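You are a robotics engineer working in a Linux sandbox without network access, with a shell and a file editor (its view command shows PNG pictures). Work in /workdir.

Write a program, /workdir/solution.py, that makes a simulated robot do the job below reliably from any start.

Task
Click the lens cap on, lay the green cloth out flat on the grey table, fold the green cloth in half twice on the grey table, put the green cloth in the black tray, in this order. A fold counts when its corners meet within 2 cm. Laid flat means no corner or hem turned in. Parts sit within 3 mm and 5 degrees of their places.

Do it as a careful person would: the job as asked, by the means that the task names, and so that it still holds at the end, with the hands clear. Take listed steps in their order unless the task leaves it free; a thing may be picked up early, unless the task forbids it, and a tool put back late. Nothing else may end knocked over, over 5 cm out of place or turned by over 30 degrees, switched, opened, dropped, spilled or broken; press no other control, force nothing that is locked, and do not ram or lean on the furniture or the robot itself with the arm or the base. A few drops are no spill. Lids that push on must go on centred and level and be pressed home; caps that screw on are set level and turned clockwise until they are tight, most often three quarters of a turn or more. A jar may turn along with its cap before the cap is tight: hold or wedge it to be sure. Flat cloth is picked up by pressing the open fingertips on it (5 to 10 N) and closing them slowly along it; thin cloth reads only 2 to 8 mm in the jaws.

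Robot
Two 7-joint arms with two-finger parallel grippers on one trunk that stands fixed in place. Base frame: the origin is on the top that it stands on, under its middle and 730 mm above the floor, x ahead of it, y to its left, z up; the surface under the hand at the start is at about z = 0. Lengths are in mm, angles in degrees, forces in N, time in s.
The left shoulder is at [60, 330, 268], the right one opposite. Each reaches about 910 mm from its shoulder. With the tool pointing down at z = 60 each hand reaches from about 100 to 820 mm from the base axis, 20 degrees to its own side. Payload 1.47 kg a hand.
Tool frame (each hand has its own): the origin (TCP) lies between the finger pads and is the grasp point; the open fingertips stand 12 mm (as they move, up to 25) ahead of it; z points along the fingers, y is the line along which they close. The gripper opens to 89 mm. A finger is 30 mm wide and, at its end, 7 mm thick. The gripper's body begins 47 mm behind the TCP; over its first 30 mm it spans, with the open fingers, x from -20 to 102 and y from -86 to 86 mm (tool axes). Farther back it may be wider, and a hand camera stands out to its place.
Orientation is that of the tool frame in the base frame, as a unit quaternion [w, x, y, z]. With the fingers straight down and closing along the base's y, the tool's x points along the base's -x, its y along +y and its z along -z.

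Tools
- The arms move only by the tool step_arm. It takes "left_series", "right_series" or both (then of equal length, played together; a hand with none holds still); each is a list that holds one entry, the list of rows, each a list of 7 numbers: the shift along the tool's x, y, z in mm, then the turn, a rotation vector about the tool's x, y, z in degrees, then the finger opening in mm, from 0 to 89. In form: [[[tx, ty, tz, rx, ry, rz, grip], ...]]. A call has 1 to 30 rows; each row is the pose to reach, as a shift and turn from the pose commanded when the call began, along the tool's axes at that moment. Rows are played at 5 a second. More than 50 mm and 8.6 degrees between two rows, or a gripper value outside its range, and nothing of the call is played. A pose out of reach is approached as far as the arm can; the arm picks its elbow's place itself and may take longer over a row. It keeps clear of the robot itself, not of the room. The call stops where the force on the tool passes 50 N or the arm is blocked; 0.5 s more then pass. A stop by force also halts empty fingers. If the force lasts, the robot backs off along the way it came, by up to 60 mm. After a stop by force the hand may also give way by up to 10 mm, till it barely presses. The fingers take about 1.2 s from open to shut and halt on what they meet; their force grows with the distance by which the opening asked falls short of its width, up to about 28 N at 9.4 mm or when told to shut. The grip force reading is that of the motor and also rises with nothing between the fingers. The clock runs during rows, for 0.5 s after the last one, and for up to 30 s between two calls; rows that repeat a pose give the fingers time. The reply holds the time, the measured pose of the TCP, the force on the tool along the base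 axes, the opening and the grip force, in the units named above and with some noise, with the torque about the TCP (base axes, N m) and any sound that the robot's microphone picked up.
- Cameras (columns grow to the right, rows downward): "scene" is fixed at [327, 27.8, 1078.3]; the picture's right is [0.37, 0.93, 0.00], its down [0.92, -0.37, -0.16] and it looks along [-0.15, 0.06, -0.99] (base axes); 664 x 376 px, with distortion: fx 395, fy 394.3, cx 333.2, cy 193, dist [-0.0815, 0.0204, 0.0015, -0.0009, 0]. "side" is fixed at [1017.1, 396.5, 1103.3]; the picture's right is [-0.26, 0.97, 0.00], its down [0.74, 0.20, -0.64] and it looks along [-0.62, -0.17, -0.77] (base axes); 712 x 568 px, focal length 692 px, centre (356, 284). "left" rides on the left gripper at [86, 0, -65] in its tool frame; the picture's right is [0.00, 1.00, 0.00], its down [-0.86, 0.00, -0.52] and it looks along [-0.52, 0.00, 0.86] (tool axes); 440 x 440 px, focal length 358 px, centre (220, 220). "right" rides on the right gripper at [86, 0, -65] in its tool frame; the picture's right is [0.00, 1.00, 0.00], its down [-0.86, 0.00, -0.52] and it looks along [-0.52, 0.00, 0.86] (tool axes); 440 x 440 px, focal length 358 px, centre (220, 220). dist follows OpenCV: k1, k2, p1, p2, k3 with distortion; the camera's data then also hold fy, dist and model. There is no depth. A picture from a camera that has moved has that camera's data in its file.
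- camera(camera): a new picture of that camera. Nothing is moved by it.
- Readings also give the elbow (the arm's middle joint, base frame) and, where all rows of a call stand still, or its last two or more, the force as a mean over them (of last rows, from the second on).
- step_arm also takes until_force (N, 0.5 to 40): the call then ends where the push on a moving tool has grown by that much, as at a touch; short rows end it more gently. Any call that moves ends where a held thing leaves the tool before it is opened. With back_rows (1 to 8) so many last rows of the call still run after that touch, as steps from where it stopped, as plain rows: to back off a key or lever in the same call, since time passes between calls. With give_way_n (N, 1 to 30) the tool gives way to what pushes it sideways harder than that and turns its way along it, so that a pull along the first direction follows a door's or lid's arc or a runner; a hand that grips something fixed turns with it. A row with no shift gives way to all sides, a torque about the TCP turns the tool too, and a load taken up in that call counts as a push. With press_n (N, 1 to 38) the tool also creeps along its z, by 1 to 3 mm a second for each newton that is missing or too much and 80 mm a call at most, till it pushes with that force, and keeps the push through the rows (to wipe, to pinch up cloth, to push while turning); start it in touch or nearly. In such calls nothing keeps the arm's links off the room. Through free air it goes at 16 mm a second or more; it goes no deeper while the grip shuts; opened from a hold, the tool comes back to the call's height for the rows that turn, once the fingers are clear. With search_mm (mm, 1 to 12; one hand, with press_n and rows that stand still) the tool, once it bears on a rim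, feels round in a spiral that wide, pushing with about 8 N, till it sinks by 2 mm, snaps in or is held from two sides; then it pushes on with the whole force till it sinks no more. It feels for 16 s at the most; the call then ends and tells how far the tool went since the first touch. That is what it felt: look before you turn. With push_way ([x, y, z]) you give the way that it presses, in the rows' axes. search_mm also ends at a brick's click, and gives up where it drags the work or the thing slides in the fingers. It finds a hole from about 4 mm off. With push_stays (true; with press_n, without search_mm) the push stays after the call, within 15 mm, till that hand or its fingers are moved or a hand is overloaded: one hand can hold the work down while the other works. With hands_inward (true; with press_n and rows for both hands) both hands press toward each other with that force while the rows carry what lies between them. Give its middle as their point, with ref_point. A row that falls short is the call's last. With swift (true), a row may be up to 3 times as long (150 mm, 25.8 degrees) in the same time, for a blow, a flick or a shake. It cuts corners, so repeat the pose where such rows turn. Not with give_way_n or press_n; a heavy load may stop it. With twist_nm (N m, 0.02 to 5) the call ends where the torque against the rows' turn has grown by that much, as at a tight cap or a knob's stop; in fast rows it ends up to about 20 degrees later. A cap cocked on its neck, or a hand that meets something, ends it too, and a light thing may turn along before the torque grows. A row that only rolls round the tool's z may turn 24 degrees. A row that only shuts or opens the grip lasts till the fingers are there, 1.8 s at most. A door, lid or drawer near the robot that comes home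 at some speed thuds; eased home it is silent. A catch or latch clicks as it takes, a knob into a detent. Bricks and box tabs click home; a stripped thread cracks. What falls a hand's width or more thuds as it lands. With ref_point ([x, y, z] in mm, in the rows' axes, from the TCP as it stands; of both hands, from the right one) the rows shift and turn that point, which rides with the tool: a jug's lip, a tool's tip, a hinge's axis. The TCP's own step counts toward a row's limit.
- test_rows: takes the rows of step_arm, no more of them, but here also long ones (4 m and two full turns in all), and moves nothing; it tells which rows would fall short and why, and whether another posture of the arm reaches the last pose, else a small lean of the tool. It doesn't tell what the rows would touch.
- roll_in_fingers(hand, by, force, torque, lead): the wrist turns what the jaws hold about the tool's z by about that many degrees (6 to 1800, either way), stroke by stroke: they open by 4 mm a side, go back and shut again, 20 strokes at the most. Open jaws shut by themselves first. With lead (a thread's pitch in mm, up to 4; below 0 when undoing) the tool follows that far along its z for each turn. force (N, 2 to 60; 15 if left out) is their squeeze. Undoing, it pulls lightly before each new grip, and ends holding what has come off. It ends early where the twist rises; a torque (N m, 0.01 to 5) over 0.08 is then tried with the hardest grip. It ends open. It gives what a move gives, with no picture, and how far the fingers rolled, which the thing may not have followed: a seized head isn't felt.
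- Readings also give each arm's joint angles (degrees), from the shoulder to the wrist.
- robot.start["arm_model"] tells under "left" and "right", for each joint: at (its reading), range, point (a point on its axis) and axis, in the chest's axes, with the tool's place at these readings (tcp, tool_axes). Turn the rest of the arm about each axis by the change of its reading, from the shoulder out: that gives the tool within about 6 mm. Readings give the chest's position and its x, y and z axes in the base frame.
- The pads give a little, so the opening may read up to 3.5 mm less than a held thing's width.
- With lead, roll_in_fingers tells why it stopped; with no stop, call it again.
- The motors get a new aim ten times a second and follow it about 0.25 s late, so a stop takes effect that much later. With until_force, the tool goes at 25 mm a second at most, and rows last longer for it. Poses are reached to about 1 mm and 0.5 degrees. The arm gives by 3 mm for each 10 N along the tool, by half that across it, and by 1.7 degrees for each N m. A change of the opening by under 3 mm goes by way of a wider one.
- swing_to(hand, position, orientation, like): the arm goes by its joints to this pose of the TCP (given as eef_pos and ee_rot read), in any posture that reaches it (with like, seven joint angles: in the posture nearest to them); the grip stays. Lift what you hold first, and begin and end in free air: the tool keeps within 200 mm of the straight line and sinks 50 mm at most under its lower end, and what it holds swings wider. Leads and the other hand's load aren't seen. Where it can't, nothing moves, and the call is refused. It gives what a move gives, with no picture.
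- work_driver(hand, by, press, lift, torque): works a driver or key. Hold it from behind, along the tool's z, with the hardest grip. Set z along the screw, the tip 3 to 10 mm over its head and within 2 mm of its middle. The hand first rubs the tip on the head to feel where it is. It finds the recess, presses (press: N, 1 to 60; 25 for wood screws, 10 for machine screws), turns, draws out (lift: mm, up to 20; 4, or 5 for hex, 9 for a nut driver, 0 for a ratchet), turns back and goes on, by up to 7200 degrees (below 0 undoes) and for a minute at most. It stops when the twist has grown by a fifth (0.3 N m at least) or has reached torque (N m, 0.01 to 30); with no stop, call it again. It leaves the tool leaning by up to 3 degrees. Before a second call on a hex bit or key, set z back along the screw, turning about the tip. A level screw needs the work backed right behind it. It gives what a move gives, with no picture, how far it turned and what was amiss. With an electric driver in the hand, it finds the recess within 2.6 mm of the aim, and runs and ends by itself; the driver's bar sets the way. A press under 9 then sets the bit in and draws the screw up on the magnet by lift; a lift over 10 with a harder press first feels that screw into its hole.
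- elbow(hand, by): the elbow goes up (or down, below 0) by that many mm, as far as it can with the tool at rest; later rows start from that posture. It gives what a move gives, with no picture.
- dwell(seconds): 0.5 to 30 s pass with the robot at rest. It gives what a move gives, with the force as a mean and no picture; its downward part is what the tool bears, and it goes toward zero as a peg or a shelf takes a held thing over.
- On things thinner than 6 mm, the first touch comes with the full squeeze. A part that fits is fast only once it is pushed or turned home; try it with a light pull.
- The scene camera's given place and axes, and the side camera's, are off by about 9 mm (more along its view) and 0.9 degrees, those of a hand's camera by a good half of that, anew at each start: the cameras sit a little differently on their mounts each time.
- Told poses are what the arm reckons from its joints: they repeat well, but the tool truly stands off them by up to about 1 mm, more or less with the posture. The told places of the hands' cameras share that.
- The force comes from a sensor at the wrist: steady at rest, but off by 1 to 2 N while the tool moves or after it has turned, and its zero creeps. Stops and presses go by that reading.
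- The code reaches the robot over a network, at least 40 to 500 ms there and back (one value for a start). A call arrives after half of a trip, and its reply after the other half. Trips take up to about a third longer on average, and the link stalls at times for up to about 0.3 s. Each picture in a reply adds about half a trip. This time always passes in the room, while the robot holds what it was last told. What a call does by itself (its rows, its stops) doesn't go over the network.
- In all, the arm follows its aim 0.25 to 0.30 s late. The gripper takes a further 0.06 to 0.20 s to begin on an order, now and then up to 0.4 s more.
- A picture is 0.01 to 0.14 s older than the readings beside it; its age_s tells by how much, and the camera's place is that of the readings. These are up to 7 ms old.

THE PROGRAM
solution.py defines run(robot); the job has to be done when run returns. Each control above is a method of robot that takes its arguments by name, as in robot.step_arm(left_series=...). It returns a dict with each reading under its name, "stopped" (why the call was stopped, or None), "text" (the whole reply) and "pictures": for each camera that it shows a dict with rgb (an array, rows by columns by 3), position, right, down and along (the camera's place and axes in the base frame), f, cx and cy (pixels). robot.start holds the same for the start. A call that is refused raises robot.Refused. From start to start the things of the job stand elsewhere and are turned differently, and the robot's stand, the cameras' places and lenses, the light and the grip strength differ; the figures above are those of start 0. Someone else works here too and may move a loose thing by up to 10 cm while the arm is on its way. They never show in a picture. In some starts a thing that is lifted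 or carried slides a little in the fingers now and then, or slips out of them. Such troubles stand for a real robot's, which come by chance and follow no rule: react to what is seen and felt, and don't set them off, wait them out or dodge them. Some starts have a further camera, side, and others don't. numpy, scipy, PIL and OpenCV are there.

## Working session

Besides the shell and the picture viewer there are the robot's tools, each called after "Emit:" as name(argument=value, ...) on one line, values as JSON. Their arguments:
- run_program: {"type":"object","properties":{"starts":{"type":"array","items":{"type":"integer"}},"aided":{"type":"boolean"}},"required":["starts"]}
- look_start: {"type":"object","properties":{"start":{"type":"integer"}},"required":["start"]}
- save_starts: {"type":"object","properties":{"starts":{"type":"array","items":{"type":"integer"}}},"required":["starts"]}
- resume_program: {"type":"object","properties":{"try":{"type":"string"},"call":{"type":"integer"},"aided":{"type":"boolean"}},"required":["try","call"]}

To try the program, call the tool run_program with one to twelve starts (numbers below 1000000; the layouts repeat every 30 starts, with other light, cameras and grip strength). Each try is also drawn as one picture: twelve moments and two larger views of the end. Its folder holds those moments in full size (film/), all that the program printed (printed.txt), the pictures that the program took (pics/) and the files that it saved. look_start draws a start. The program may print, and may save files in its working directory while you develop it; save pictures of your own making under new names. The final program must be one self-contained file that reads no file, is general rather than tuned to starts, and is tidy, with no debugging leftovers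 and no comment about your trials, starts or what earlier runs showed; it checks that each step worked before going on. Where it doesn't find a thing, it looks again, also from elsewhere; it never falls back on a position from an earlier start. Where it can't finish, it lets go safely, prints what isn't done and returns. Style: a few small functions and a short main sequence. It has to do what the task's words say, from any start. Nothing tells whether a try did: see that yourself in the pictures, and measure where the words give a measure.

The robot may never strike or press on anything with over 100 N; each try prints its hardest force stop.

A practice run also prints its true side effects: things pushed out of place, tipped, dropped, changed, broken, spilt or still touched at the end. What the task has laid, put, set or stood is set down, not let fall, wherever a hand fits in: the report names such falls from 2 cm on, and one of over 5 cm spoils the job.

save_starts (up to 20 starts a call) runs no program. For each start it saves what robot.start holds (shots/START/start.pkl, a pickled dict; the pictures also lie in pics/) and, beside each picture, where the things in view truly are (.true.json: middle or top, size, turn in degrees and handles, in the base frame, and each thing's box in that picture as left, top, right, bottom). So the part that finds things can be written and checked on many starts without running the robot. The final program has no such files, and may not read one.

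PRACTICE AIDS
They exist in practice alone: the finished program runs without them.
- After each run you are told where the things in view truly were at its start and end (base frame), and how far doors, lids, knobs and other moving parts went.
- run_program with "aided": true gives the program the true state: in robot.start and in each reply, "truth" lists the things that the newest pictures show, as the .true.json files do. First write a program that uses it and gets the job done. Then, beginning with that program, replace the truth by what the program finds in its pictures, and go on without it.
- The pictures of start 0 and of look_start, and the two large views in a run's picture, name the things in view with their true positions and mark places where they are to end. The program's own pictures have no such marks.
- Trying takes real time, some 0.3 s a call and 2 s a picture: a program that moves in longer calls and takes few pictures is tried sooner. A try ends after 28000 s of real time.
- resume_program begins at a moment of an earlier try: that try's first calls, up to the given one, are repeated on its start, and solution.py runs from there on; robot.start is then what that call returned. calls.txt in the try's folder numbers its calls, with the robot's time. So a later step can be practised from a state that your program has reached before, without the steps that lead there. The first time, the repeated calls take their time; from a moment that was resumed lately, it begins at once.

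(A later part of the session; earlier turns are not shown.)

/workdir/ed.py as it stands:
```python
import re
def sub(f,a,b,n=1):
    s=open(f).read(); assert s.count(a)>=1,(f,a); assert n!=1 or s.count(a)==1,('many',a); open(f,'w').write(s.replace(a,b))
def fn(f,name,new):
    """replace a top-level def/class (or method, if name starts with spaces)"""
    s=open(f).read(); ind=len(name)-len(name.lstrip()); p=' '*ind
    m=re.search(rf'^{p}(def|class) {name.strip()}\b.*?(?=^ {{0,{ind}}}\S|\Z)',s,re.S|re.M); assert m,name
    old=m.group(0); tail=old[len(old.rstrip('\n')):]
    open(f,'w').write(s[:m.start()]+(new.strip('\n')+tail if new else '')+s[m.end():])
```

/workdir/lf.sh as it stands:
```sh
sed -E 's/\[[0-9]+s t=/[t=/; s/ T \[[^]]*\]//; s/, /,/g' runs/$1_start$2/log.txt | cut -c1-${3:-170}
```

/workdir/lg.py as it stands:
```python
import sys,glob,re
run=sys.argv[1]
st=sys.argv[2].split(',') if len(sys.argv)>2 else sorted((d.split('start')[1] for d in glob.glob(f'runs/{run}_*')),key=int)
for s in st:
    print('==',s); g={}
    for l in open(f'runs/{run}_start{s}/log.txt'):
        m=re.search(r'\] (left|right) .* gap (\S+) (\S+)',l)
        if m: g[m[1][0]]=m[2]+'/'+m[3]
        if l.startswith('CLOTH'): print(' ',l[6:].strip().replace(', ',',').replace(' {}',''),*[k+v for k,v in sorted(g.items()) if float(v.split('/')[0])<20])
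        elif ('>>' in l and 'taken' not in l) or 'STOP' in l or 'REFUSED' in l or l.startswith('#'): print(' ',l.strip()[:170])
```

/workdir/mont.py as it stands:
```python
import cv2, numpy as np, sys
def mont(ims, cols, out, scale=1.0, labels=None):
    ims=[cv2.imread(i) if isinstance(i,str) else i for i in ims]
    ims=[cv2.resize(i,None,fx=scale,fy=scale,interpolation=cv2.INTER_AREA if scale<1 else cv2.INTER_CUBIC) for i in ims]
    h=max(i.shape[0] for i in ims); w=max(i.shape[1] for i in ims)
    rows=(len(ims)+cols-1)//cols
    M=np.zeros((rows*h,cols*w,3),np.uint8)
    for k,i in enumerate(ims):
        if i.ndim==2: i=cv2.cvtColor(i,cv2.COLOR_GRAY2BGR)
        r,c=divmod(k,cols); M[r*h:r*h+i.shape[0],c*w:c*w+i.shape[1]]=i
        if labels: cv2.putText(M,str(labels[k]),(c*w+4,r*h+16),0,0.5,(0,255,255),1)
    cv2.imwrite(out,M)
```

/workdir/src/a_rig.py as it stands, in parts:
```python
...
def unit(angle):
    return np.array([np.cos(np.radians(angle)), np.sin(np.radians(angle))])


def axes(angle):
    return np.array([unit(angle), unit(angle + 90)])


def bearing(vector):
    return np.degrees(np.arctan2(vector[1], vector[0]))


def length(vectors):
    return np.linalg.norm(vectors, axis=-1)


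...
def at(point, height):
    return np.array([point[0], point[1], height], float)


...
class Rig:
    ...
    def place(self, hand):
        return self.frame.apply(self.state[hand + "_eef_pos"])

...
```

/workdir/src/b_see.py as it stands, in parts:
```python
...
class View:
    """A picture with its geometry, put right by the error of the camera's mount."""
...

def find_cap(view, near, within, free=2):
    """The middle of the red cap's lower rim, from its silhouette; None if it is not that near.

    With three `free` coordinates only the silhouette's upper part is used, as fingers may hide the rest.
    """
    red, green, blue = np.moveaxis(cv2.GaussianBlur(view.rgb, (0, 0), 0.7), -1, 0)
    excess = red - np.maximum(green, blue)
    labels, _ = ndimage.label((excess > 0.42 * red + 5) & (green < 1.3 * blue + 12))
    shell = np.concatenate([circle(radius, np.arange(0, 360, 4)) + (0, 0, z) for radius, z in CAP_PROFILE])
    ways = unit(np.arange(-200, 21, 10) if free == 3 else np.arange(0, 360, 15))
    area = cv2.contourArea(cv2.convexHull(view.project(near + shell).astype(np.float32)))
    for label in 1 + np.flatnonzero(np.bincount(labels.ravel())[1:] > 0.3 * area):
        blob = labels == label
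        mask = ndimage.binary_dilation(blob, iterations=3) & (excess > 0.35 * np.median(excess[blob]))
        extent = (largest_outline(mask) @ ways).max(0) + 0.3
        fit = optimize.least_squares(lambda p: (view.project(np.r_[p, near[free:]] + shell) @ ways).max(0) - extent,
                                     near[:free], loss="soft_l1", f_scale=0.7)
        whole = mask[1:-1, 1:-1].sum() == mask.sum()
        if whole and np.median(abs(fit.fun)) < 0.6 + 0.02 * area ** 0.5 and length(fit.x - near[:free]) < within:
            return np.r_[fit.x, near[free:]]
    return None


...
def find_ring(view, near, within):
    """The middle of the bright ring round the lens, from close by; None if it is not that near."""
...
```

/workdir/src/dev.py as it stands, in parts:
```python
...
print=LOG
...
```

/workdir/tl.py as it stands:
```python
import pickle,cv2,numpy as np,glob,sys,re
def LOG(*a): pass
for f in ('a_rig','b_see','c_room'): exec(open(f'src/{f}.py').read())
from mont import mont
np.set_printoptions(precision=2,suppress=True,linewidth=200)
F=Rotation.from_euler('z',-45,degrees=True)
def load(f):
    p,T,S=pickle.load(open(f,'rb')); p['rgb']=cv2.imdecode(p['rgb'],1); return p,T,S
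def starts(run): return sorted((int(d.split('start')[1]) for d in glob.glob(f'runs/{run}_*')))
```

Emit:
run_program(starts=[7,15,3,22,19,20,21,23,26,29,1,5], aided=true)

```text
start 7: the program ran to its end; ended at 346 s after 170 calls; force stops 0; side effects: none; picture: runs/015_start7/film.png
truly, at the start (base frame, mm): camera lens middle [171.0, 305.0, 30.0], turned -41.0 degrees; lens cap middle [273.0, 527.0, 8.0], turned 51.0 degrees; green cloth middle [458.0, 231.0, 25.0], its own corners [[367.0, 200.0, 5.0], [463.0, 249.0, 5.0], [588.0, 288.0, 1.0], [487.0, 166.0, 5.0]], 24% lying open; grey table top [-7.0, 35.0, 0.0], turned 45.0 degrees; cloth tray top [386.0, 167.0, 4.0], turned 42.0 degrees
truly, at the end (base frame, mm): camera lens middle [172.0, 305.0, 30.0], turned -41.0 degrees; lens cap middle [172.0, 305.0, 60.0], turned -3.0 degrees; green cloth middle [413.0, 148.0, 12.0], its own corners [[535.0, 196.0, 5.0], [344.0, 251.0, 5.0], [392.0, 271.0, 5.0], [553.0, 173.0, 23.0]], 35% lying open; grey table top [-7.0, 35.0, 0.0], turned 45.0 degrees; cloth tray top [383.0, 168.0, 4.0], turned 43.0 degrees

start 15: the program ran to its end; ended at 171 s after 116 calls; force stops 0; side effects: none; picture: runs/015_start15/film.png
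truly, at the start (base frame, mm): camera lens middle [49.0, 194.0, 30.0], turned -86.0 degrees; lens cap middle [240.0, 444.0, 8.0], turned 15.0 degrees; green cloth middle [452.0, 233.0, 29.0], its own corners [[370.0, 206.0, 5.0], [444.0, 262.0, 5.0], [595.0, 292.0, 1.0], [387.0, 235.0, 58.0]], 20% lying open; grey table top [-7.0, 35.0, 0.0], turned 45.0 degrees; cloth tray top [343.0, 182.0, 4.0], turned 51.0 degrees; black tray middle [343.0, 182.0, 15.0], turned 51.0 degrees
truly, at the end (base frame, mm): camera lens middle [49.0, 194.0, 30.0], turned -86.0 degrees; lens cap middle [305.0, 393.0, 8.0], turned 14.0 degrees; green cloth middle [453.0, 231.0, 29.0], its own corners [[372.0, 203.0, 5.0], [446.0, 259.0, 5.0], [595.0, 293.0, 1.0], [389.0, 232.0, 58.0]], 19% lying open; grey table top [-7.0, 35.0, 0.0], turned 45.0 degrees; cloth tray top [346.0, 179.0, 4.0], turned 50.0 degrees; black tray middle [346.0, 179.0, 15.0], turned 50.0 degrees

start 3: the program ran to its end; ended at 302 s after 160 calls; force stops 0; side effects: cloth tray was pushed out of place; picture: runs/015_start3/film.png
truly, at the start (base frame, mm): camera lens middle [186.0, 83.0, 30.0], turned -47.0 degrees; lens cap middle [314.0, 503.0, 8.0], turned -145.0 degrees; green cloth middle [449.0, 235.0, 25.0], its own corners [[372.0, 208.0, 5.0], [446.0, 255.0, 5.0], [590.0, 257.0, 29.0], [398.0, 262.0, 5.0]], 22% lying open; grey table top [-7.0, 35.0, 0.0], turned 45.0 degrees; cloth tray top [438.0, 199.0, 4.0], turned 44.0 degrees; black tray middle [438.0, 199.0, 15.0], turned 44.0 degrees
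truly, at the end (base frame, mm): camera lens middle [186.0, 83.0, 30.0], turned -47.0 degrees; lens cap middle [186.0, 83.0, 60.0], turned 117.0 degrees; green cloth middle [424.0, 242.0, 10.0], its own corners [[467.0, 187.0, 5.0], [408.0, 57.0, 18.0], [312.0, 167.0, 16.0], [436.0, 377.0, 7.0]], 57% lying open; grey table top [-7.0, 35.0, 0.0], turned 45.0 degrees; cloth tray top [255.0, -83.0, 4.0], turned 46.0 degrees; black tray middle [255.0, -83.0, 15.0], turned 46.0 degrees

start 22: the program ran to its end; ended at 467 s after 219 calls; force stops 0; side effects: cloth tray was pushed out of place; picture: runs/015_start22/film.png
truly, at the start (base frame, mm): camera lens middle [215.0, 178.0, 30.0], turned 135.0 degrees; lens cap middle [258.0, 295.0, 8.0], turned 179.0 degrees; green cloth middle [442.0, 238.0, 25.0], its own corners [[377.0, 218.0, 5.0], [453.0, 249.0, 5.0], [590.0, 275.0, 10.0], [368.0, 252.0, 5.0]], 26% lying open; grey table top [-7.0, 35.0, 0.0], turned 45.0 degrees; cloth tray top [454.0, 224.0, 4.0], turned 45.0 degrees; black tray middle [454.0, 224.0, 15.0], turned 45.0 degrees
truly, at the end (base frame, mm): camera lens middle [215.0, 178.0, 30.0], turned 135.0 degrees; lens cap middle [215.0, 178.0, 60.0], turned 100.0 degrees; green cloth middle [446.0, 244.0, 3.0], its own corners [[664.0, 243.0, 6.0], [434.0, 58.0, 29.0], [254.0, 211.0, 1.0], [441.0, 454.0, 13.0]], 90% lying open; grey table top [-7.0, 35.0, 0.0], turned 45.0 degrees; cloth tray top [254.0, -81.0, 4.0], turned 46.0 degrees; black tray middle [254.0, -81.0, 15.0], turned 46.0 degrees

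start 19: the program ran to its end; ended at 439 s after 196 calls; force stops 0; side effects: cloth tray was pushed out of place; picture: runs/015_start19/film.png
truly, at the start (base frame, mm): camera lens middle [192.0, 286.0, 30.0], turned 10.0 degrees; lens cap middle [244.0, 454.0, 8.0], turned -122.0 degrees; green cloth middle [448.0, 241.0, 27.0], its own corners [[371.0, 213.0, 5.0], [446.0, 260.0, 5.0], [594.0, 288.0, 1.0], [381.0, 272.0, 5.0]], 25% lying open; grey table top [-7.0, 35.0, 0.0], turned 45.0 degrees; cloth tray top [401.0, 160.0, 4.0], turned 55.0 degrees; black tray middle [401.0, 160.0, 15.0], turned 55.0 degrees
truly, at the end (base frame, mm): camera lens middle [192.0, 286.0, 30.0], turned 10.0 degrees; lens cap middle [192.0, 286.0, 60.0], turned -173.0 degrees; green cloth middle [414.0, 278.0, 7.0], its own corners [[598.0, 194.0, 8.0], [492.0, 362.0, 5.0], [275.0, 181.0, 9.0], [462.0, 369.0, 14.0]], 37% lying open; grey table top [-7.0, 35.0, 0.0], turned 45.0 degrees; cloth tray top [248.0, -77.0, 4.0], turned 44.0 degrees; black tray middle [248.0, -77.0, 15.0], turned 44.0 degrees

start 20: the program ran to its end; ended at 181 s after 117 calls; force stops 0; side effects: none; picture: runs/015_start20/film.png
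truly, at the start (base frame, mm): camera lens middle [133.0, 199.0, 30.0], turned 17.0 degrees; lens cap middle [211.0, 384.0, 8.0], turned 46.0 degrees; green cloth middle [449.0, 232.0, 28.0], its own corners [[376.0, 218.0, 5.0], [456.0, 248.0, 5.0], [577.0, 241.0, 27.0], [397.0, 246.0, 21.0]], 19% lying open; grey table top [-7.0, 35.0, 0.0], turned 45.0 degrees; cloth tray top [418.0, 222.0, 4.0], turned 40.0 degrees; black tray middle [418.0, 222.0, 15.0], turned 40.0 degrees
truly, at the end (base frame, mm): camera lens middle [133.0, 199.0, 30.0], turned 17.0 degrees; lens cap middle [262.0, 364.0, 8.0], turned 40.0 degrees; green cloth middle [449.0, 232.0, 28.0], its own corners [[376.0, 218.0, 5.0], [456.0, 248.0, 5.0], [577.0, 241.0, 27.0], [397.0, 246.0, 21.0]], 19% lying open; grey table top [-7.0, 35.0, 0.0], turned 45.0 degrees; cloth tray top [418.0, 222.0, 4.0], turned 40.0 degrees; black tray middle [418.0, 222.0, 15.0], turned 40.0 degrees

start 21: the program ran to its end; ended at 182 s after 122 calls; force stops 0; side effects: none; picture: runs/015_start21/film.png
truly, at the start (base frame, mm): camera lens middle [262.0, 355.0, 30.0], turned -33.0 degrees; lens cap middle [159.0, 257.0, 8.0], turned -20.0 degrees; green cloth middle [450.0, 234.0, 26.0], its own corners [[376.0, 218.0, 5.0], [448.0, 253.0, 5.0], [588.0, 263.0, 18.0], [392.0, 277.0, 5.0]], 21% lying open; grey table top [-7.0, 35.0, 0.0], turned 45.0 degrees; cloth tray top [398.0, 208.0, 4.0], turned 54.0 degrees; black tray middle [398.0, 208.0, 15.0], turned 54.0 degrees
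truly, at the end (base frame, mm): camera lens middle [262.0, 355.0, 30.0], turned -33.0 degrees; lens cap middle [165.0, 257.0, 8.0], turned -22.0 degrees; green cloth middle [450.0, 234.0, 26.0], its own corners [[376.0, 218.0, 5.0], [448.0, 253.0, 5.0], [588.0, 263.0, 18.0], [392.0, 277.0, 5.0]], 21% lying open; grey table top [-7.0, 35.0, 0.0], turned 45.0 degrees; cloth tray top [398.0, 208.0, 4.0], turned 54.0 degrees; black tray middle [398.0, 208.0, 15.0], turned 54.0 degrees

start 23: the program ran to its end; ended at 167 s after 117 calls; force stops 0; side effects: none; picture: runs/015_start23/film.png
truly, at the start (base frame, mm): camera lens middle [159.0, 272.0, 30.0], turned -2.0 degrees; lens cap middle [322.0, 463.0, 8.0], turned 13.0 degrees; green cloth middle [453.0, 236.0, 28.0], its own corners [[377.0, 220.0, 5.0], [462.0, 255.0, 5.0], [595.0, 277.0, 1.0], [418.0, 263.0, 14.0]], 20% lying open; cloth tray top [355.0, 171.0, 4.0], turned 39.0 degrees; black tray middle [355.0, 171.0, 15.0], turned 39.0 degrees
truly, at the end (base frame, mm): camera lens middle [159.0, 272.0, 30.0], turned -2.0 degrees; lens cap middle [289.0, 404.0, 8.0], turned 10.0 degrees; green cloth middle [453.0, 236.0, 28.0], its own corners [[377.0, 220.0, 5.0], [462.0, 255.0, 5.0], [595.0, 277.0, 1.0], [418.0, 263.0, 14.0]], 20% lying open; cloth tray top [355.0, 171.0, 4.0], turned 39.0 degrees; black tray middle [355.0, 171.0, 15.0], turned 39.0 degrees

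start 26: the program ran to its end; ended at 200 s after 141 calls; force stops 0; side effects: none; picture: runs/015_start26/film.png
truly, at the start (base frame, mm): camera lens middle [177.0, 300.0, 30.0], turned 140.0 degrees; lens cap middle [280.0, 427.0, 8.0], turned 42.0 degrees; green cloth middle [445.0, 240.0, 24.0], its own corners [[374.0, 210.0, 5.0], [454.0, 249.0, 5.0], [589.0, 261.0, 25.0], [371.0, 279.0, 5.0]], 26% lying open; grey table top [-7.0, 35.0, 0.0], turned 45.0 degrees; cloth tray top [448.0, 193.0, 4.0], turned 44.0 degrees; black tray middle [448.0, 193.0, 15.0], turned 44.0 degrees
truly, at the end (base frame, mm): camera lens middle [175.0, 302.0, 30.0], turned 140.0 degrees; lens cap middle [270.0, 424.0, 8.0], turned 50.0 degrees; green cloth middle [445.0, 240.0, 24.0], its own corners [[374.0, 210.0, 5.0], [454.0, 249.0, 5.0], [589.0, 261.0, 25.0], [371.0, 279.0, 5.0]], 26% lying open; grey table top [-7.0, 35.0, 0.0], turned 45.0 degrees; cloth tray top [448.0, 193.0, 4.0], turned 44.0 degrees; black tray middle [448.0, 193.0, 15.0], turned 44.0 degrees

start 29: the program ran to its end; ended at 124 s after 97 calls; force stops 0; side effects: none; picture: runs/015_start29/film.png
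truly, at the start (base frame, mm): camera lens middle [180.0, 253.0, 30.0], turned -90.0 degrees; lens cap middle [314.0, 382.0, 8.0], turned 72.0 degrees; green cloth middle [447.0, 239.0, 24.0], its own corners [[377.0, 219.0, 5.0], [452.0, 251.0, 5.0], [584.0, 245.0, 31.0], [379.0, 303.0, 5.0]], 25% lying open; grey table top [-7.0, 35.0, 0.0], turned 45.0 degrees; cloth tray top [437.0, 202.0, 4.0], turned 43.0 degrees; black tray middle [437.0, 202.0, 15.0], turned 43.0 degrees
truly, at the end (base frame, mm): camera lens middle [165.0, 258.0, 30.0], turned -91.0 degrees; lens cap middle [181.0, 254.0, 63.0], turned 29.0 degrees; green cloth middle [447.0, 239.0, 24.0], its own corners [[377.0, 219.0, 5.0], [452.0, 251.0, 5.0], [584.0, 245.0, 31.0], [379.0, 303.0, 5.0]], 25% lying open; grey table top [-7.0, 35.0, 0.0], turned 45.0 degrees; cloth tray top [437.0, 202.0, 4.0], turned 43.0 degrees

start 1: the program ran to its end; ended at 466 s after 217 calls; force stops 0; side effects: cloth tray was pushed out of place; picture: runs/015_start1/film.png
truly, at the start (base frame, mm): camera lens middle [204.0, 321.0, 30.0], turned 68.0 degrees; lens cap middle [204.0, 513.0, 8.0], turned -152.0 degrees; green cloth middle [443.0, 241.0, 24.0], its own corners [[376.0, 219.0, 5.0], [454.0, 250.0, 5.0], [584.0, 273.0, 1.0], [360.0, 304.0, 5.0]], 27% lying open; grey table top [-7.0, 35.0, 0.0], turned 45.0 degrees; cloth tray top [409.0, 209.0, 4.0], turned 40.0 degrees; black tray middle [409.0, 209.0, 15.0], turned 40.0 degrees
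truly, at the end (base frame, mm): camera lens middle [204.0, 322.0, 30.0], turned 68.0 degrees; lens cap middle [204.0, 322.0, 60.0], turned 151.0 degrees; green cloth middle [384.0, 256.0, 7.0], its own corners [[446.0, 258.0, 1.0], [263.0, 113.0, 24.0], [526.0, 186.0, 1.0], [500.0, 414.0, 5.0]], 47% lying open; grey table top [-7.0, 35.0, 0.0], turned 45.0 degrees; cloth tray top [252.0, -79.0, 4.0], turned 45.0 degrees; black tray middle [252.0, -79.0, 15.0], turned 45.0 degrees

start 5: the program ran to its end; ended at 452 s after 211 calls; force stops 0; side effects: cloth tray was pushed out of place; picture: runs/015_start5/film.png
truly, at the start (base frame, mm): camera lens middle [199.0, 173.0, 30.0], turned 38.0 degrees; lens cap middle [167.0, 408.0, 8.0], turned -7.0 degrees; green cloth middle [444.0, 237.0, 26.0], its own corners [[377.0, 218.0, 5.0], [452.0, 251.0, 5.0], [596.0, 280.0, 37.0], [368.0, 246.0, 5.0]], 26% lying open; grey table top [-7.0, 35.0, 0.0], turned 45.0 degrees; cloth tray top [436.0, 221.0, 4.0], turned 51.0 degrees; black tray middle [436.0, 221.0, 15.0], turned 51.0 degrees
truly, at the end (base frame, mm): camera lens middle [200.0, 173.0, 30.0], turned 38.0 degrees; lens cap middle [200.0, 173.0, 60.0], turned -93.0 degrees; green cloth middle [449.0, 231.0, 2.0], its own corners [[667.0, 240.0, 3.0], [450.0, 451.0, 3.0], [231.0, 225.0, 5.0], [452.0, 12.0, 1.0]], 98% lying open; grey table top [-7.0, 35.0, 0.0], turned 45.0 degrees; cloth tray top [254.0, -81.0, 4.0], turned 46.0 degrees; black tray middle [254.0, -81.0, 15.0], turned 46.0 degrees
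```

```bash
cd /workdir; python3 lg.py 015 15,20,21,23,26,29 | grep -v "every row\|# lens\|# mount\|# table\|# tray" | cut -c1-150
```

```text
== 15
  # Trying again: the cap is not in the fingers
  45  >> stopped in row 1 (left hand): felt
  # Trying again: the fingers met something
  62  >> stopped in row 1 (left hand): felt
  # Trying again: the fingers met something
  # held [11.27 -1.31 26.77] [ 0.3  1.8 -1.4]
  # centre [0.31 1.75 1.4 ] [174.29938349 101.76253221  44.09632925] 0
  86  >> stopped in row 2 (left hand): felt
  # Trying again: the cap has shifted in the fingers
  # held [10.75 -1.44 28.08] [-0.8  1.5 -1.9]
  # centre [-0.01  1.26 -1.31] [174.32766157 101.76110469  44.03380573] 6
  # centre [ 0.58  1.47 -1.48] [174.09946332 101.70134373  44.14595068] 6
  113  >> stopped in row 2 (left hand): felt
  # Gave up, as the cap has shifted in the fingers. Not done: click the cap on; spread the cloth, fold it and put it in the tray; slide the tray back.
== 20
  # Trying again: the cap is not in the fingers
  # held [11.58 -0.96 28.05] [ 0.8  0.8 -2.5]
  # centre [-1.32  1.31  2.94] [234.35728379  49.26202463  41.95166427] 1
  48  >> stopped in row 2 (left hand): felt
  # Trying again: the cap has shifted in the fingers
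  # held [12.54 -1.28 28.06] [ 0.7  0.3 -2.5]
  # centre [-0.65  1.35  1.69] [234.35940627  49.07975225  42.11296688] 0
  70  >> stopped in row 2 (left hand): felt
  # Trying again: the cap has shifted in the fingers
  # held [13.13 -1.   27.74] [ 0.8  0.7 -3.1]
  # centre [-1.25  1.12  1.84] [234.36833618  49.32508865  42.0100857 ] 0
  92  >> stopped in row 2 (left hand): felt
  # Trying again: the cap has shifted in the fingers
  # held [12.54 -1.07 27.81] [ 1.   0.8 -2.5]
  # centre [-0.93  0.9   2.05] [234.50798929  49.4923725   42.04979237] 1
  114  >> stopped in row 2 (left hand): felt
  # Gave up, as the cap has shifted in the fingers. Not done: click the cap on; spread the cloth, fold it and put it in the tray; slide the tray back.
== 21
  # held [ 8.88 -1.67 31.18] [ 4.4  3.6 -3.8]
  # centre [ 1.65  1.8  -1.67] [436.35109578  68.08876427  43.80535847] 0
  31  >> stopped in row 2 (left hand): felt
  # Trying again: the cap has shifted in the fingers
  # held [ 9.91 -1.53 30.05] [ 3.3  3.  -3.6]
  # centre [ 1.43  1.67 -1.57] [436.54675686  67.93308293  43.91876405] 0
  53  >> stopped in row 2 (left hand): felt
  # Trying again: the cap has shifted in the fingers
  # held [11.97 -0.72 26.86] [ 0.9  0.7 -1.6]
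  # centre [-1.66  0.99  3.18] [436.54285656  67.98082988  44.219936  ] 1
  75  >> stopped in row 2 (left hand): felt
  # Trying again: the cap has shifted in the fingers
  # held [ 9.22 -1.24 30.98] [ 4.   3.3 -3.7]
  # centre [ 0.77  1.54 -1.24] [436.30418484  68.01041323  43.96040717] 1
  97  >> stopped in row 2 (left hand): felt
  # Trying again: the cap has shifted in the fingers
  # held [10.06 -1.61 30.58] [ 3.3  2.5 -3.6]
  # centre [ 0.71  2.1  -0.57] [436.37839877  67.84746444  43.99716424] 0
  119  >> stopped in row 2 (left hand): felt
  # Gave up, as the cap has shifted in the fingers. Not done: click the cap on; spread the cloth, fold it and put it in the tray; slide the tray back.
== 23
  # held [11.9  -0.11 25.69] [ 0.3 -0.1 -1.1]
  # centre [-0.41  0.66  3.9 ] [305.89305914  75.62187799  44.74657121] 0
  31  >> stopped in row 2 (left hand): felt
  # Trying again: the cap has shifted in the fingers
  # held [12.1  -0.06 26.29] [-0.1 -0.3 -1.4]
  # centre [-0.64  0.44  2.8 ] [306.05735545  75.7968211   44.85822887] 0
  53  >> stopped in row 2 (left hand): felt
  # Trying again: the cap has shifted in the fingers
  # Trying again: the cap is not in the fingers
  # held [12.    0.06 25.73] [ 0.3 -0.3 -1.3]
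  # centre [-0.15  0.13  2.14] [306.27155862  75.55583575  44.68503238] 1
  92  >> stopped in row 2 (left hand): felt
  # Trying again: the cap has shifted in the fingers
  # held [11.95 -0.25 25.67] [-0.4 -0.2 -1.2]
  # centre [-0.93  0.23  2.37] [306.15096228  75.85308285  44.55226808] 0
  114  >> stopped in row 2 (left hand): felt
  # Gave up, as the cap has shifted in the fingers. Not done: click the cap on; spread the cloth, fold it and put it in the tray; slide the tray back.
== 26
  # held [10.3  -0.15 28.46] [-2.1  0.6 -1.9]
  # centre [-0.52  0.43  1.24] [338.20893429  84.86644549  44.4893475 ] 0
  # centre [-0.54  0.45  0.94] [338.04143242  84.84281318  44.57021077] 0
  38  >> stopped in row 2 (left hand): felt
  # Trying again: the cap didn't click
  # held [11.13 -0.51 27.48] [-0.8  0.9 -1.6]
  # centre [-0.77  0.69  1.54] [338.21864631  86.48006647  44.61172565] 1
  # centre [-0.54  1.11  2.17] [338.13518541  86.24306117  44.46472174] 1
  62  >> stopped in row 2 (left hand): felt
  # Trying again: the cap has shifted in the fingers
  # held [11.84 -0.27 26.59] [-0.6  0.4 -1.4]
  # centre [-0.74  0.62  1.68] [338.27536107  86.19343587  44.45489076] 1
  # centre [-1.16  1.01  2.07] [338.03215207  86.26257771  44.65726078] 1
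  87  >> stopped in row 2 (left hand): felt
  # Trying again: the cap has shifted in the fingers
  # held [10.93 -0.26 27.99] [-1.3  0.8 -1.8]
  # centre [-0.53  0.85  0.77] [338.28407431  85.95060292  44.60051579] 0
  # centre [-0.61  0.99  1.47] [338.00694267  86.20782963  44.52181616] 0
  116  >> stopped in row 2 (left hand): felt
  # Trying again: the cap didn't click
  # held [11.84 -0.63 26.  ] [-0.3  1.1 -1.3]
  # centre [-1.24  1.1   1.83] [337.93656688  87.37159419  44.65005789] 0
  138  >> stopped in row 2 (left hand): felt
  # Gave up, as the cap has shifted in the fingers. Not done: click the cap on; spread the cloth, fold it and put it in the tray; slide the tray back.
== 29
  # held [12.39  1.52 25.81] [-0.3 -1.3 -0.1]
  # centre [-0.59 -0.54  1.2 ] [305.38036115  52.61039143  46.20185969] 0
  # centre [-0.96 -0.04  1.57] [305.09074312  53.03398896  45.9267498 ] 0
  # centre [-0.67 -0.3   1.28] [305.27876618  52.84650448  46.15193958] 0
  # capped [306.71974562  52.96059605  51.01033965] None {'name': 'lens cap', 'centre': [181.0, 254.0, 63.0], 'size': [55.0, 55.0, 16.0], 'yaw': 29.0,
  # Trying again: the cap doesn't sit on the lens
  # Trying again: the lens is nowhere to be seen
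  # Trying again: the lens is nowhere to be seen
  # Trying again: the lens is nowhere to be seen
  # Gave up, as the lens is nowhere to be seen. Not done: click the cap on; spread the cloth, fold it and put it in the tray; slide the tray back.
```

```bash
cd /workdir && bash lf.sh 015 29 170 | sed -n 28,58p; bash lf.sh 015 26 170 | sed -n 30,52p; python3 - <<'EOF'
from tl import *
ims=[];lab=[]
for s,ns in ((29,None),(26,None),(21,None),(23,None)):
    fs=[f for f in sorted(glob.glob(f'runs/015_start{s}/p*_left.pkl')) if load(f)[0]['position'][2]<150][:5]
    for f in fs:
        p,T,S=load(f); ims.append(p['rgb'][...,::-1].copy()); lab.append(f'{s} {f[-12:-9]}')
mont(ims,5,'v/a.png',0.9,lab)
EOF
```

```text
22 cam left
23 [t=32.5] left [493.5,45.0,50.4] F [1.1,-0.3,1.0] gap 73.9 0.1 q [-10,4,-1,145,0,60,0] E [334,151,557] 
24 [t=34.1] left [493.8,45.7,27.3] F [-0.1,-0.1,-0.1] gap 73.9 0.0 q [-10,8,-1,146,0,55,0] E [350,141,552] {'until_force': 4}
25 [t=35.5] left [493.5,46.0,28.5] F [-0.1,-0.1,0.6] gap 54.9 19.5 q [-10,7,-1,146,0,55,0] E [349,141,552] 
26 cam left
# held [12.39  1.52 25.81] [-0.3 -1.3 -0.1]
27 [t=36.7] left [493.4,46.2,96.7] F [-0.2,0.2,-0.3] gap 54.9 20.4 q [-10,-4,-1,144,0,68,0] E [304,173,564] 
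28 [t=38.5] left [307.1,48.6,98.0] F [0.1,-0.2,-0.4] gap 54.9 19.5 q [16,-29,18,165,8,72,-8] E [213,269,548] 
29 cam left
# centre [-0.59 -0.54  1.2 ] [305.38036115  52.61039143  46.20185969] 0
30 [t=39.7] left [307.0,47.3,94.8] F [-0.1,0.1,-0.4] gap 54.9 19.8 q [16,-28,18,165,8,71,-8] E [215,266,550] 
31 cam left
# centre [-0.96 -0.04  1.57] [305.09074312  53.03398896  45.9267498 ] 0
32 [t=41.0] left [308.2,47.9,93.5] F [-0.2,-0.1,-0.2] gap 54.9 19.7 q [16,-28,18,166,7,70,-8] E [216,265,550] 
33 cam left
# centre [-0.67 -0.3   1.28] [305.27876618  52.84650448  46.15193958] 0
34 [t=42.6] left [308.1,47.3,86.8] F [-1.1,0.7,3.4] gap 54.9 20.2 q [16,-26,18,166,7,69,-8] E [219,257,552] {'press_n': 6}
35 [t=44.0] left [308.2,46.0,81.9] F [-2.9,1.2,13.8] gap 54.9 20.0 q [16,-25,19,166,7,67,-7] E [221,252,554] {'press_n': 20}
36 [t=45.4] left [308.3,45.0,68.2] F [-2.2,-0.1,12.1] gap 54.3 20.0 q [15,-22,19,167,7,63,-7] E [228,238,558] {'press_n': 34}
37 [t=47.7] left [307.7,50.4,99.8] F [-0.1,0.0,-3.4] gap 54.3 20.0 q [16,-30,18,166,7,72,-8] E [212,273,547] 
38 cam left
39 [t=50.7] left [308.3,48.4,79.5] F [0.1,0.1,-3.0] gap 54.3 20.1 q [16,-25,19,167,7,67,-7] E [222,253,554] {'until_force': 6}
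40 [t=52.5] left [308.5,48.0,79.2] F [0.2,-0.1,0.0] gap 73.9 0.0 q [16,-25,19,167,7,66,-7] E [222,253,554] 
41 [t=53.4] left [308.3,48.2,106.6] F [0.1,-0.3,0.6] gap 73.9 0.1 q [16,-31,18,165,7,74,-8] E [210,278,545] 
42 [t=55.2] left [308.2,48.3,106.4] F [0.1,0.1,-0.1] gap 0.0 12.2 q [16,-31,18,165,7,74,-8] E [210,277,546] 
43 [t=56.4] left [308.9,38.8,101.2] F [0.1,0.1,0.1] gap 0.0 12.8 q [16,-27,18,163,7,72,-7] E [218,262,551] 
44 [t=57.9] left [309.2,37.0,98.4] F [0.7,-1.3,4.3] gap 0.0 12.0 q [16,-27,18,164,7,71,-7] E [219,259,552] {'press_n': 6}
45 [t=59.3] left [309.6,33.3,95.8] F [0.2,-2.3,16.7] gap 0.0 11.9 q [16,-26,18,163,7,70,-7] E [220,255,554] {'press_n': 20}
46 [t=60.7] left [310.5,30.6,93.9] F [-1.3,-4.2,26.2] gap 0.0 12.2 q [16,-25,18,163,7,69,-7] E [224,250,555] {'press_n': 34}
47 [t=61.6] left [308.8,38.8,102.3] F [0.1,-0.0,0.0] gap 0.0 11.9 q [16,-28,18,164,7,72,-7] E [217,264,551] 
48 [t=63.4] left [317.1,0.3,161.6] F [0.1,-0.2,-0.3] gap 0.0 12.1 q [14,-21,18,148,4,85,-5] E [233,233,560] 
24 [t=35.6] left [504.7,102.9,27.9] F [-0.8,0.5,0.0] gap 73.9 0.1 q [-14,8,-10,146,1,58,-1] E [359,151,551] {'until_force': 4}
25 [t=37.1] left [504.4,102.9,27.7] F [-0.7,0.4,0.3] gap 54.7 22.6 q [-14,8,-10,146,1,58,-1] E [359,151,551] 
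26 cam left
# held [10.3  -0.15 28.46] [-2.1  0.6 -1.9]
27 [t=38.4] left [503.9,103.7,96.8] F [-0.4,0.6,-0.6] gap 54.7 22.8 q [-14,-4,-10,144,-1,71,1] E [309,182,564] 
28 [t=40.4] left [339.1,84.0,98.3] F [-0.2,-0.1,-0.3] gap 54.7 23.5 q [7,-30,8,167,3,74,-3] E [210,265,549] 
29 cam left
# centre [-0.52  0.43  1.24] [338.20893429  84.86644549  44.4893475 ] 0
30 [t=41.7] left [341.7,81.5,91.4] F [-0.1,0.6,-0.5] gap 54.7 22.7 q [7,-27,8,167,3,72,-3] E [216,256,552] 
31 cam left
# centre [-0.54  0.45  0.94] [338.04143242  84.84281318  44.57021077] 0
32 [t=43.5] left [342.0,81.4,86.2] F [-0.1,0.5,3.3] gap 54.7 22.8 q [7,-26,8,167,3,71,-3] E [221,250,554] {'press_n': 6}
33 [t=45.0] left [342.1,80.2,82.3] F [-2.6,2.6,17.5] gap 54.7 22.5 q [7,-25,8,167,3,70,-3] E [224,246,556] {'press_n': 20}
34 [t=46.5] left [342.7,79.1,74.9] F [-2.0,2.0,20.4] gap 54.7 22.4 q [7,-23,8,167,3,68,-3] E [229,239,558] {'press_n': 34}
35 [t=48.4] left [340.7,83.7,95.4] F [-0.3,0.6,-0.2] gap 54.7 23.7 q [7,-29,7,167,3,73,-3] E [212,262,550] 
36 cam left
37 [t=51.3] left [503.7,103.3,96.4] F [0.0,0.3,-0.5] gap 54.7 23.3 q [-14,-3,-10,144,-1,71,1] E [310,181,564] 
38 [t=55.1] left [503.5,103.4,26.7] F [-0.1,0.0,1.0] gap 54.7 22.4 q [-14,8,-10,146,2,58,-1] E [359,151,551] {'until_force': 5}
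38  >> stopped in row 2 (left hand): felt
39 [t=57.8] left [503.5,103.4,26.7] F [-0.0,-0.1,0.1] gap 73.9 0.1 q [-14,8,-10,146,2,58,-1] E [359,151,551] 
40 [t=58.9] left [503.5,104.4,105.3] F [0.1,-0.1,-0.1] gap 73.9 0.0 q [-14,-5,-10,144,-1,73,1] E [304,185,564] 
# Trying again: the cap didn't click
41 [t=60.8] left [514.6,24.0,514.3] F [0.6,1.6,-0.6] gap 73.9 0.1 q [-9,-34,0,102,0,101,0] E [180,260,541] {'hand': 'left'}
```

View /workdir/v/a.png

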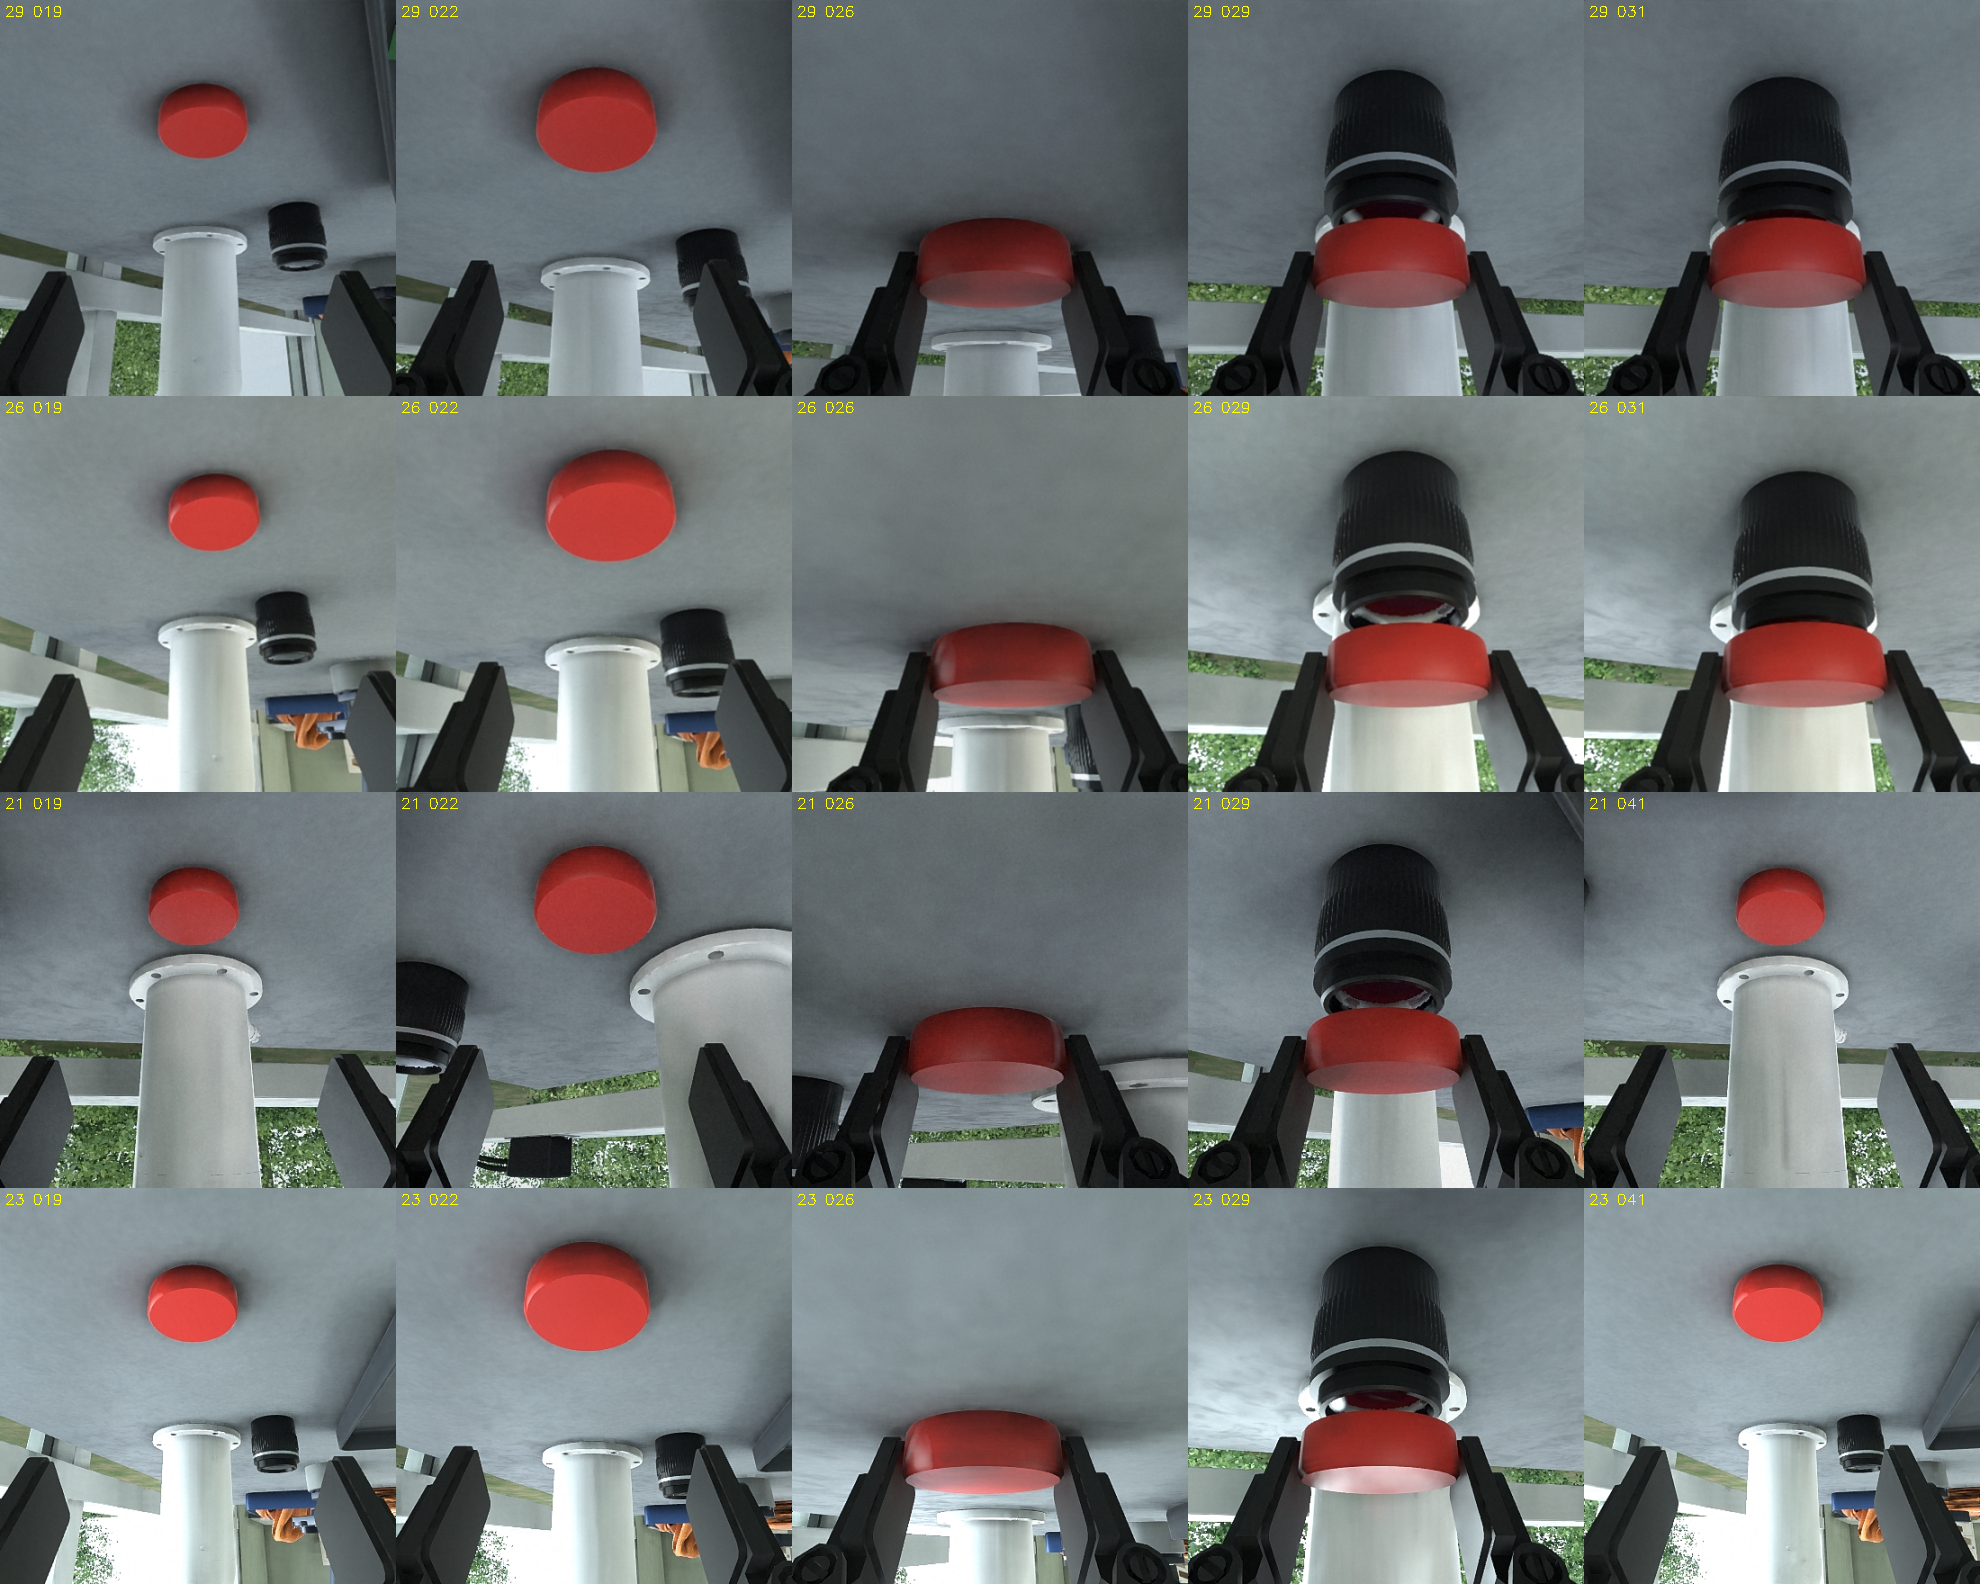

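```bash
cd /workdir && grep -h "gap 5[45]\.[0-9] " runs/*/log.txt | sed -E 's/.*gap [0-9.]+ ([0-9]+).*/\1/' | sort -n | uniq -c | tr '\n' ';'; echo; python3 - <<'EOF'
from ed import *
sub('src/b_see.py','def find_cap(view, near, within, free=2):','def find_cap(view, near, within, free=2, W=None):')
sub('src/b_see.py',"    ways = unit(np.arange(-200, 21, 10) if free == 3 else np.arange(0, 360, 15))\n","    ways = unit(W if W is not None else np.arange(-200, 21, 10) if free == 3 else np.arange(0, 360, 15))\n")
EOF
cat >> tl.py <<'EOF'
def mount(run,s):
    t=open(f'runs/{run}_start{s}/log.txt').read(); m=re.findall(r'# mount \[([^\]]*)\]',t)
    return np.array(m[-1].split(),float)[:6] if m else np.zeros(6)
EOF
cat > t7.py <<'EOF'
from tl import *
allr=[]
for run in ('014','015'):
  for s in starts(run):
    out=[]; me=mount(run,s)
    for f in sorted(glob.glob(f'runs/{run}_start{s}/p*_left.pkl')):
        p,T,S=load(f); v=View(p,F,me)
        if v.place[2]>150: continue
        lens=F.apply(T['camera lens']['centre']); cap=F.apply(T['lens cap']['centre'])-(0,0,8)
        if length(lens[:2]-cap[:2])>8 or T['lens cap']['tilt']>2: continue
        r=find_ring(v,lens,20)
        if r is None: continue
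        A=axes(bearing(v.place-lens)); row=[]
        for c in (find_cap(v,cap,30,3),find_cap(v,cap+(0,0,r[2]-46),30,2,np.arange(-135,-44,5)),find_cap(v,cap+(0,0,r[2]-46),30,2,np.arange(-150,-29,5))):
            e=(r-c)-(at(lens,46)-cap); row+=list(A@e[:2])
        out.append(row+[r[2]])
    if out: print(run,s,len(out),np.mean(out,0).round(1)); allr.append(np.mean(out,0))
print(np.mean(allr,0),np.std(allr,0))
EOF
python3 t7.py
```

```text
      3 0;      1 1;      1 5;      4 19;      6 20;      1 21;     21 22;     30 23;     11 24;      5 25;      1 26;    200 27;    155 28;
014 0 2 [ 0.1  0.3 -0.6  0.3 -0.4  0.1 44.3]
014 2 2 [ 0.4 -0.1 -0.   0.1 -0.1  0.  44.3]
014 3 2 [ 0.1  0.3 -1.1  0.3 -1.1  0.2 44.3]
014 6 2 [ 0.2  0.4 -0.4  0.6 -0.5  0.6 46. ]
014 7 2 [ 1.8  0.2  0.1  0.3  0.2  0.2 40.3]
014 11 1 [-0.2 -0.8 -0.3 -0.7 -0.4 -0.8 41.7]
014 14 2 [-0.9 -0.1 -1.   0.  -1.  -0.  42.5]
014 15 5 [-0.  -0.  -0.8  0.1 -0.9  0.1 46. ]
014 16 2 [ 0.6  0.6 -0.   0.6 -0.   0.6 43.9]
014 22 5 [-0.1  0.3 -0.2  0.4 -0.2  0.4 41.9]
014 24 2 [ 1.   0.1  0.7 -0.1  0.7 -0.  45.1]
014 25 2 [ 1.1 -0.1 -0.3 -0.1 -0.2 -0.1 47.3]
015 1 4 [-0.9  0.2 -1.1  0.3 -1.   0.1 46.4]
015 3 2 [-0.1  0.5 -1.   0.4 -1.   0.4 44. ]Traceback (most recent call last):
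  File "/workdir/t7.py", line 15, in <module>
    e=(r-c)-(at(lens,46)-cap); row+=list(A@e[:2])
       ~^~
TypeError: unsupported operand type(s) for -: 'float' and 'NoneType'
```

```bash
cd /workdir && sed -i 's/            e=(r-c)/            if c is None: print("None",f,len(row)); c=np.full(3,np.nan)\n            e=(r-c)/; s/np.mean(/np.nanmean(/g; s/np.std/np.nanstd/' t7.py && python3 t7.py | tail -n 16
```

```text
014 25 2 [ 1.1 -0.1 -0.3 -0.1 -0.2 -0.1 47.3]
015 1 4 [-0.9  0.2 -1.1  0.3 -1.   0.1 46.4]
015 3 2 [-0.1  0.5 -1.   0.4 -1.   0.4 44. ]
None runs/015_start5/p054_left.pkl 2
015 5 5 [-0.4  0.6 -0.1  0.4 -0.2  0.4 42.5]
015 7 2 [ 1.2  0.3  0.2  0.1  0.2  0.2 39.4]
015 15 1 [-0.6  0.1 -1.   0.1 -1.   0.2 44.1]
015 19 3 [ 1.5 -0.1 -0.5 -0.3 -0.4 -0.4 41.2]
015 20 4 [ 0.3  0.3 -0.3  0.1 -0.1  0.3 42. ]
015 21 5 [ 1.9 -0.4  0.2 -0.5  0.1 -0.5 44. ]
015 22 3 [-0.1  0.1  0.1  0.2  0.1  0.1 41.3]
None runs/015_start23/p029_left.pkl 2
015 23 4 [ 2.8  0.6 -0.2  0.5 -0.3  0.4 44.7]
015 26 9 [ 2.1  0.7 -0.6  0.3 -0.5  0.3 44.6]
015 29 3 [ 1.5  0.4 -0.2  0.3 -0.2  0.3 46.1]
[ 0.56  0.19 -0.36  0.15 -0.34  0.13 43.66] [0.97 0.33 0.47 0.31 0.45 0.31 2.01]
```

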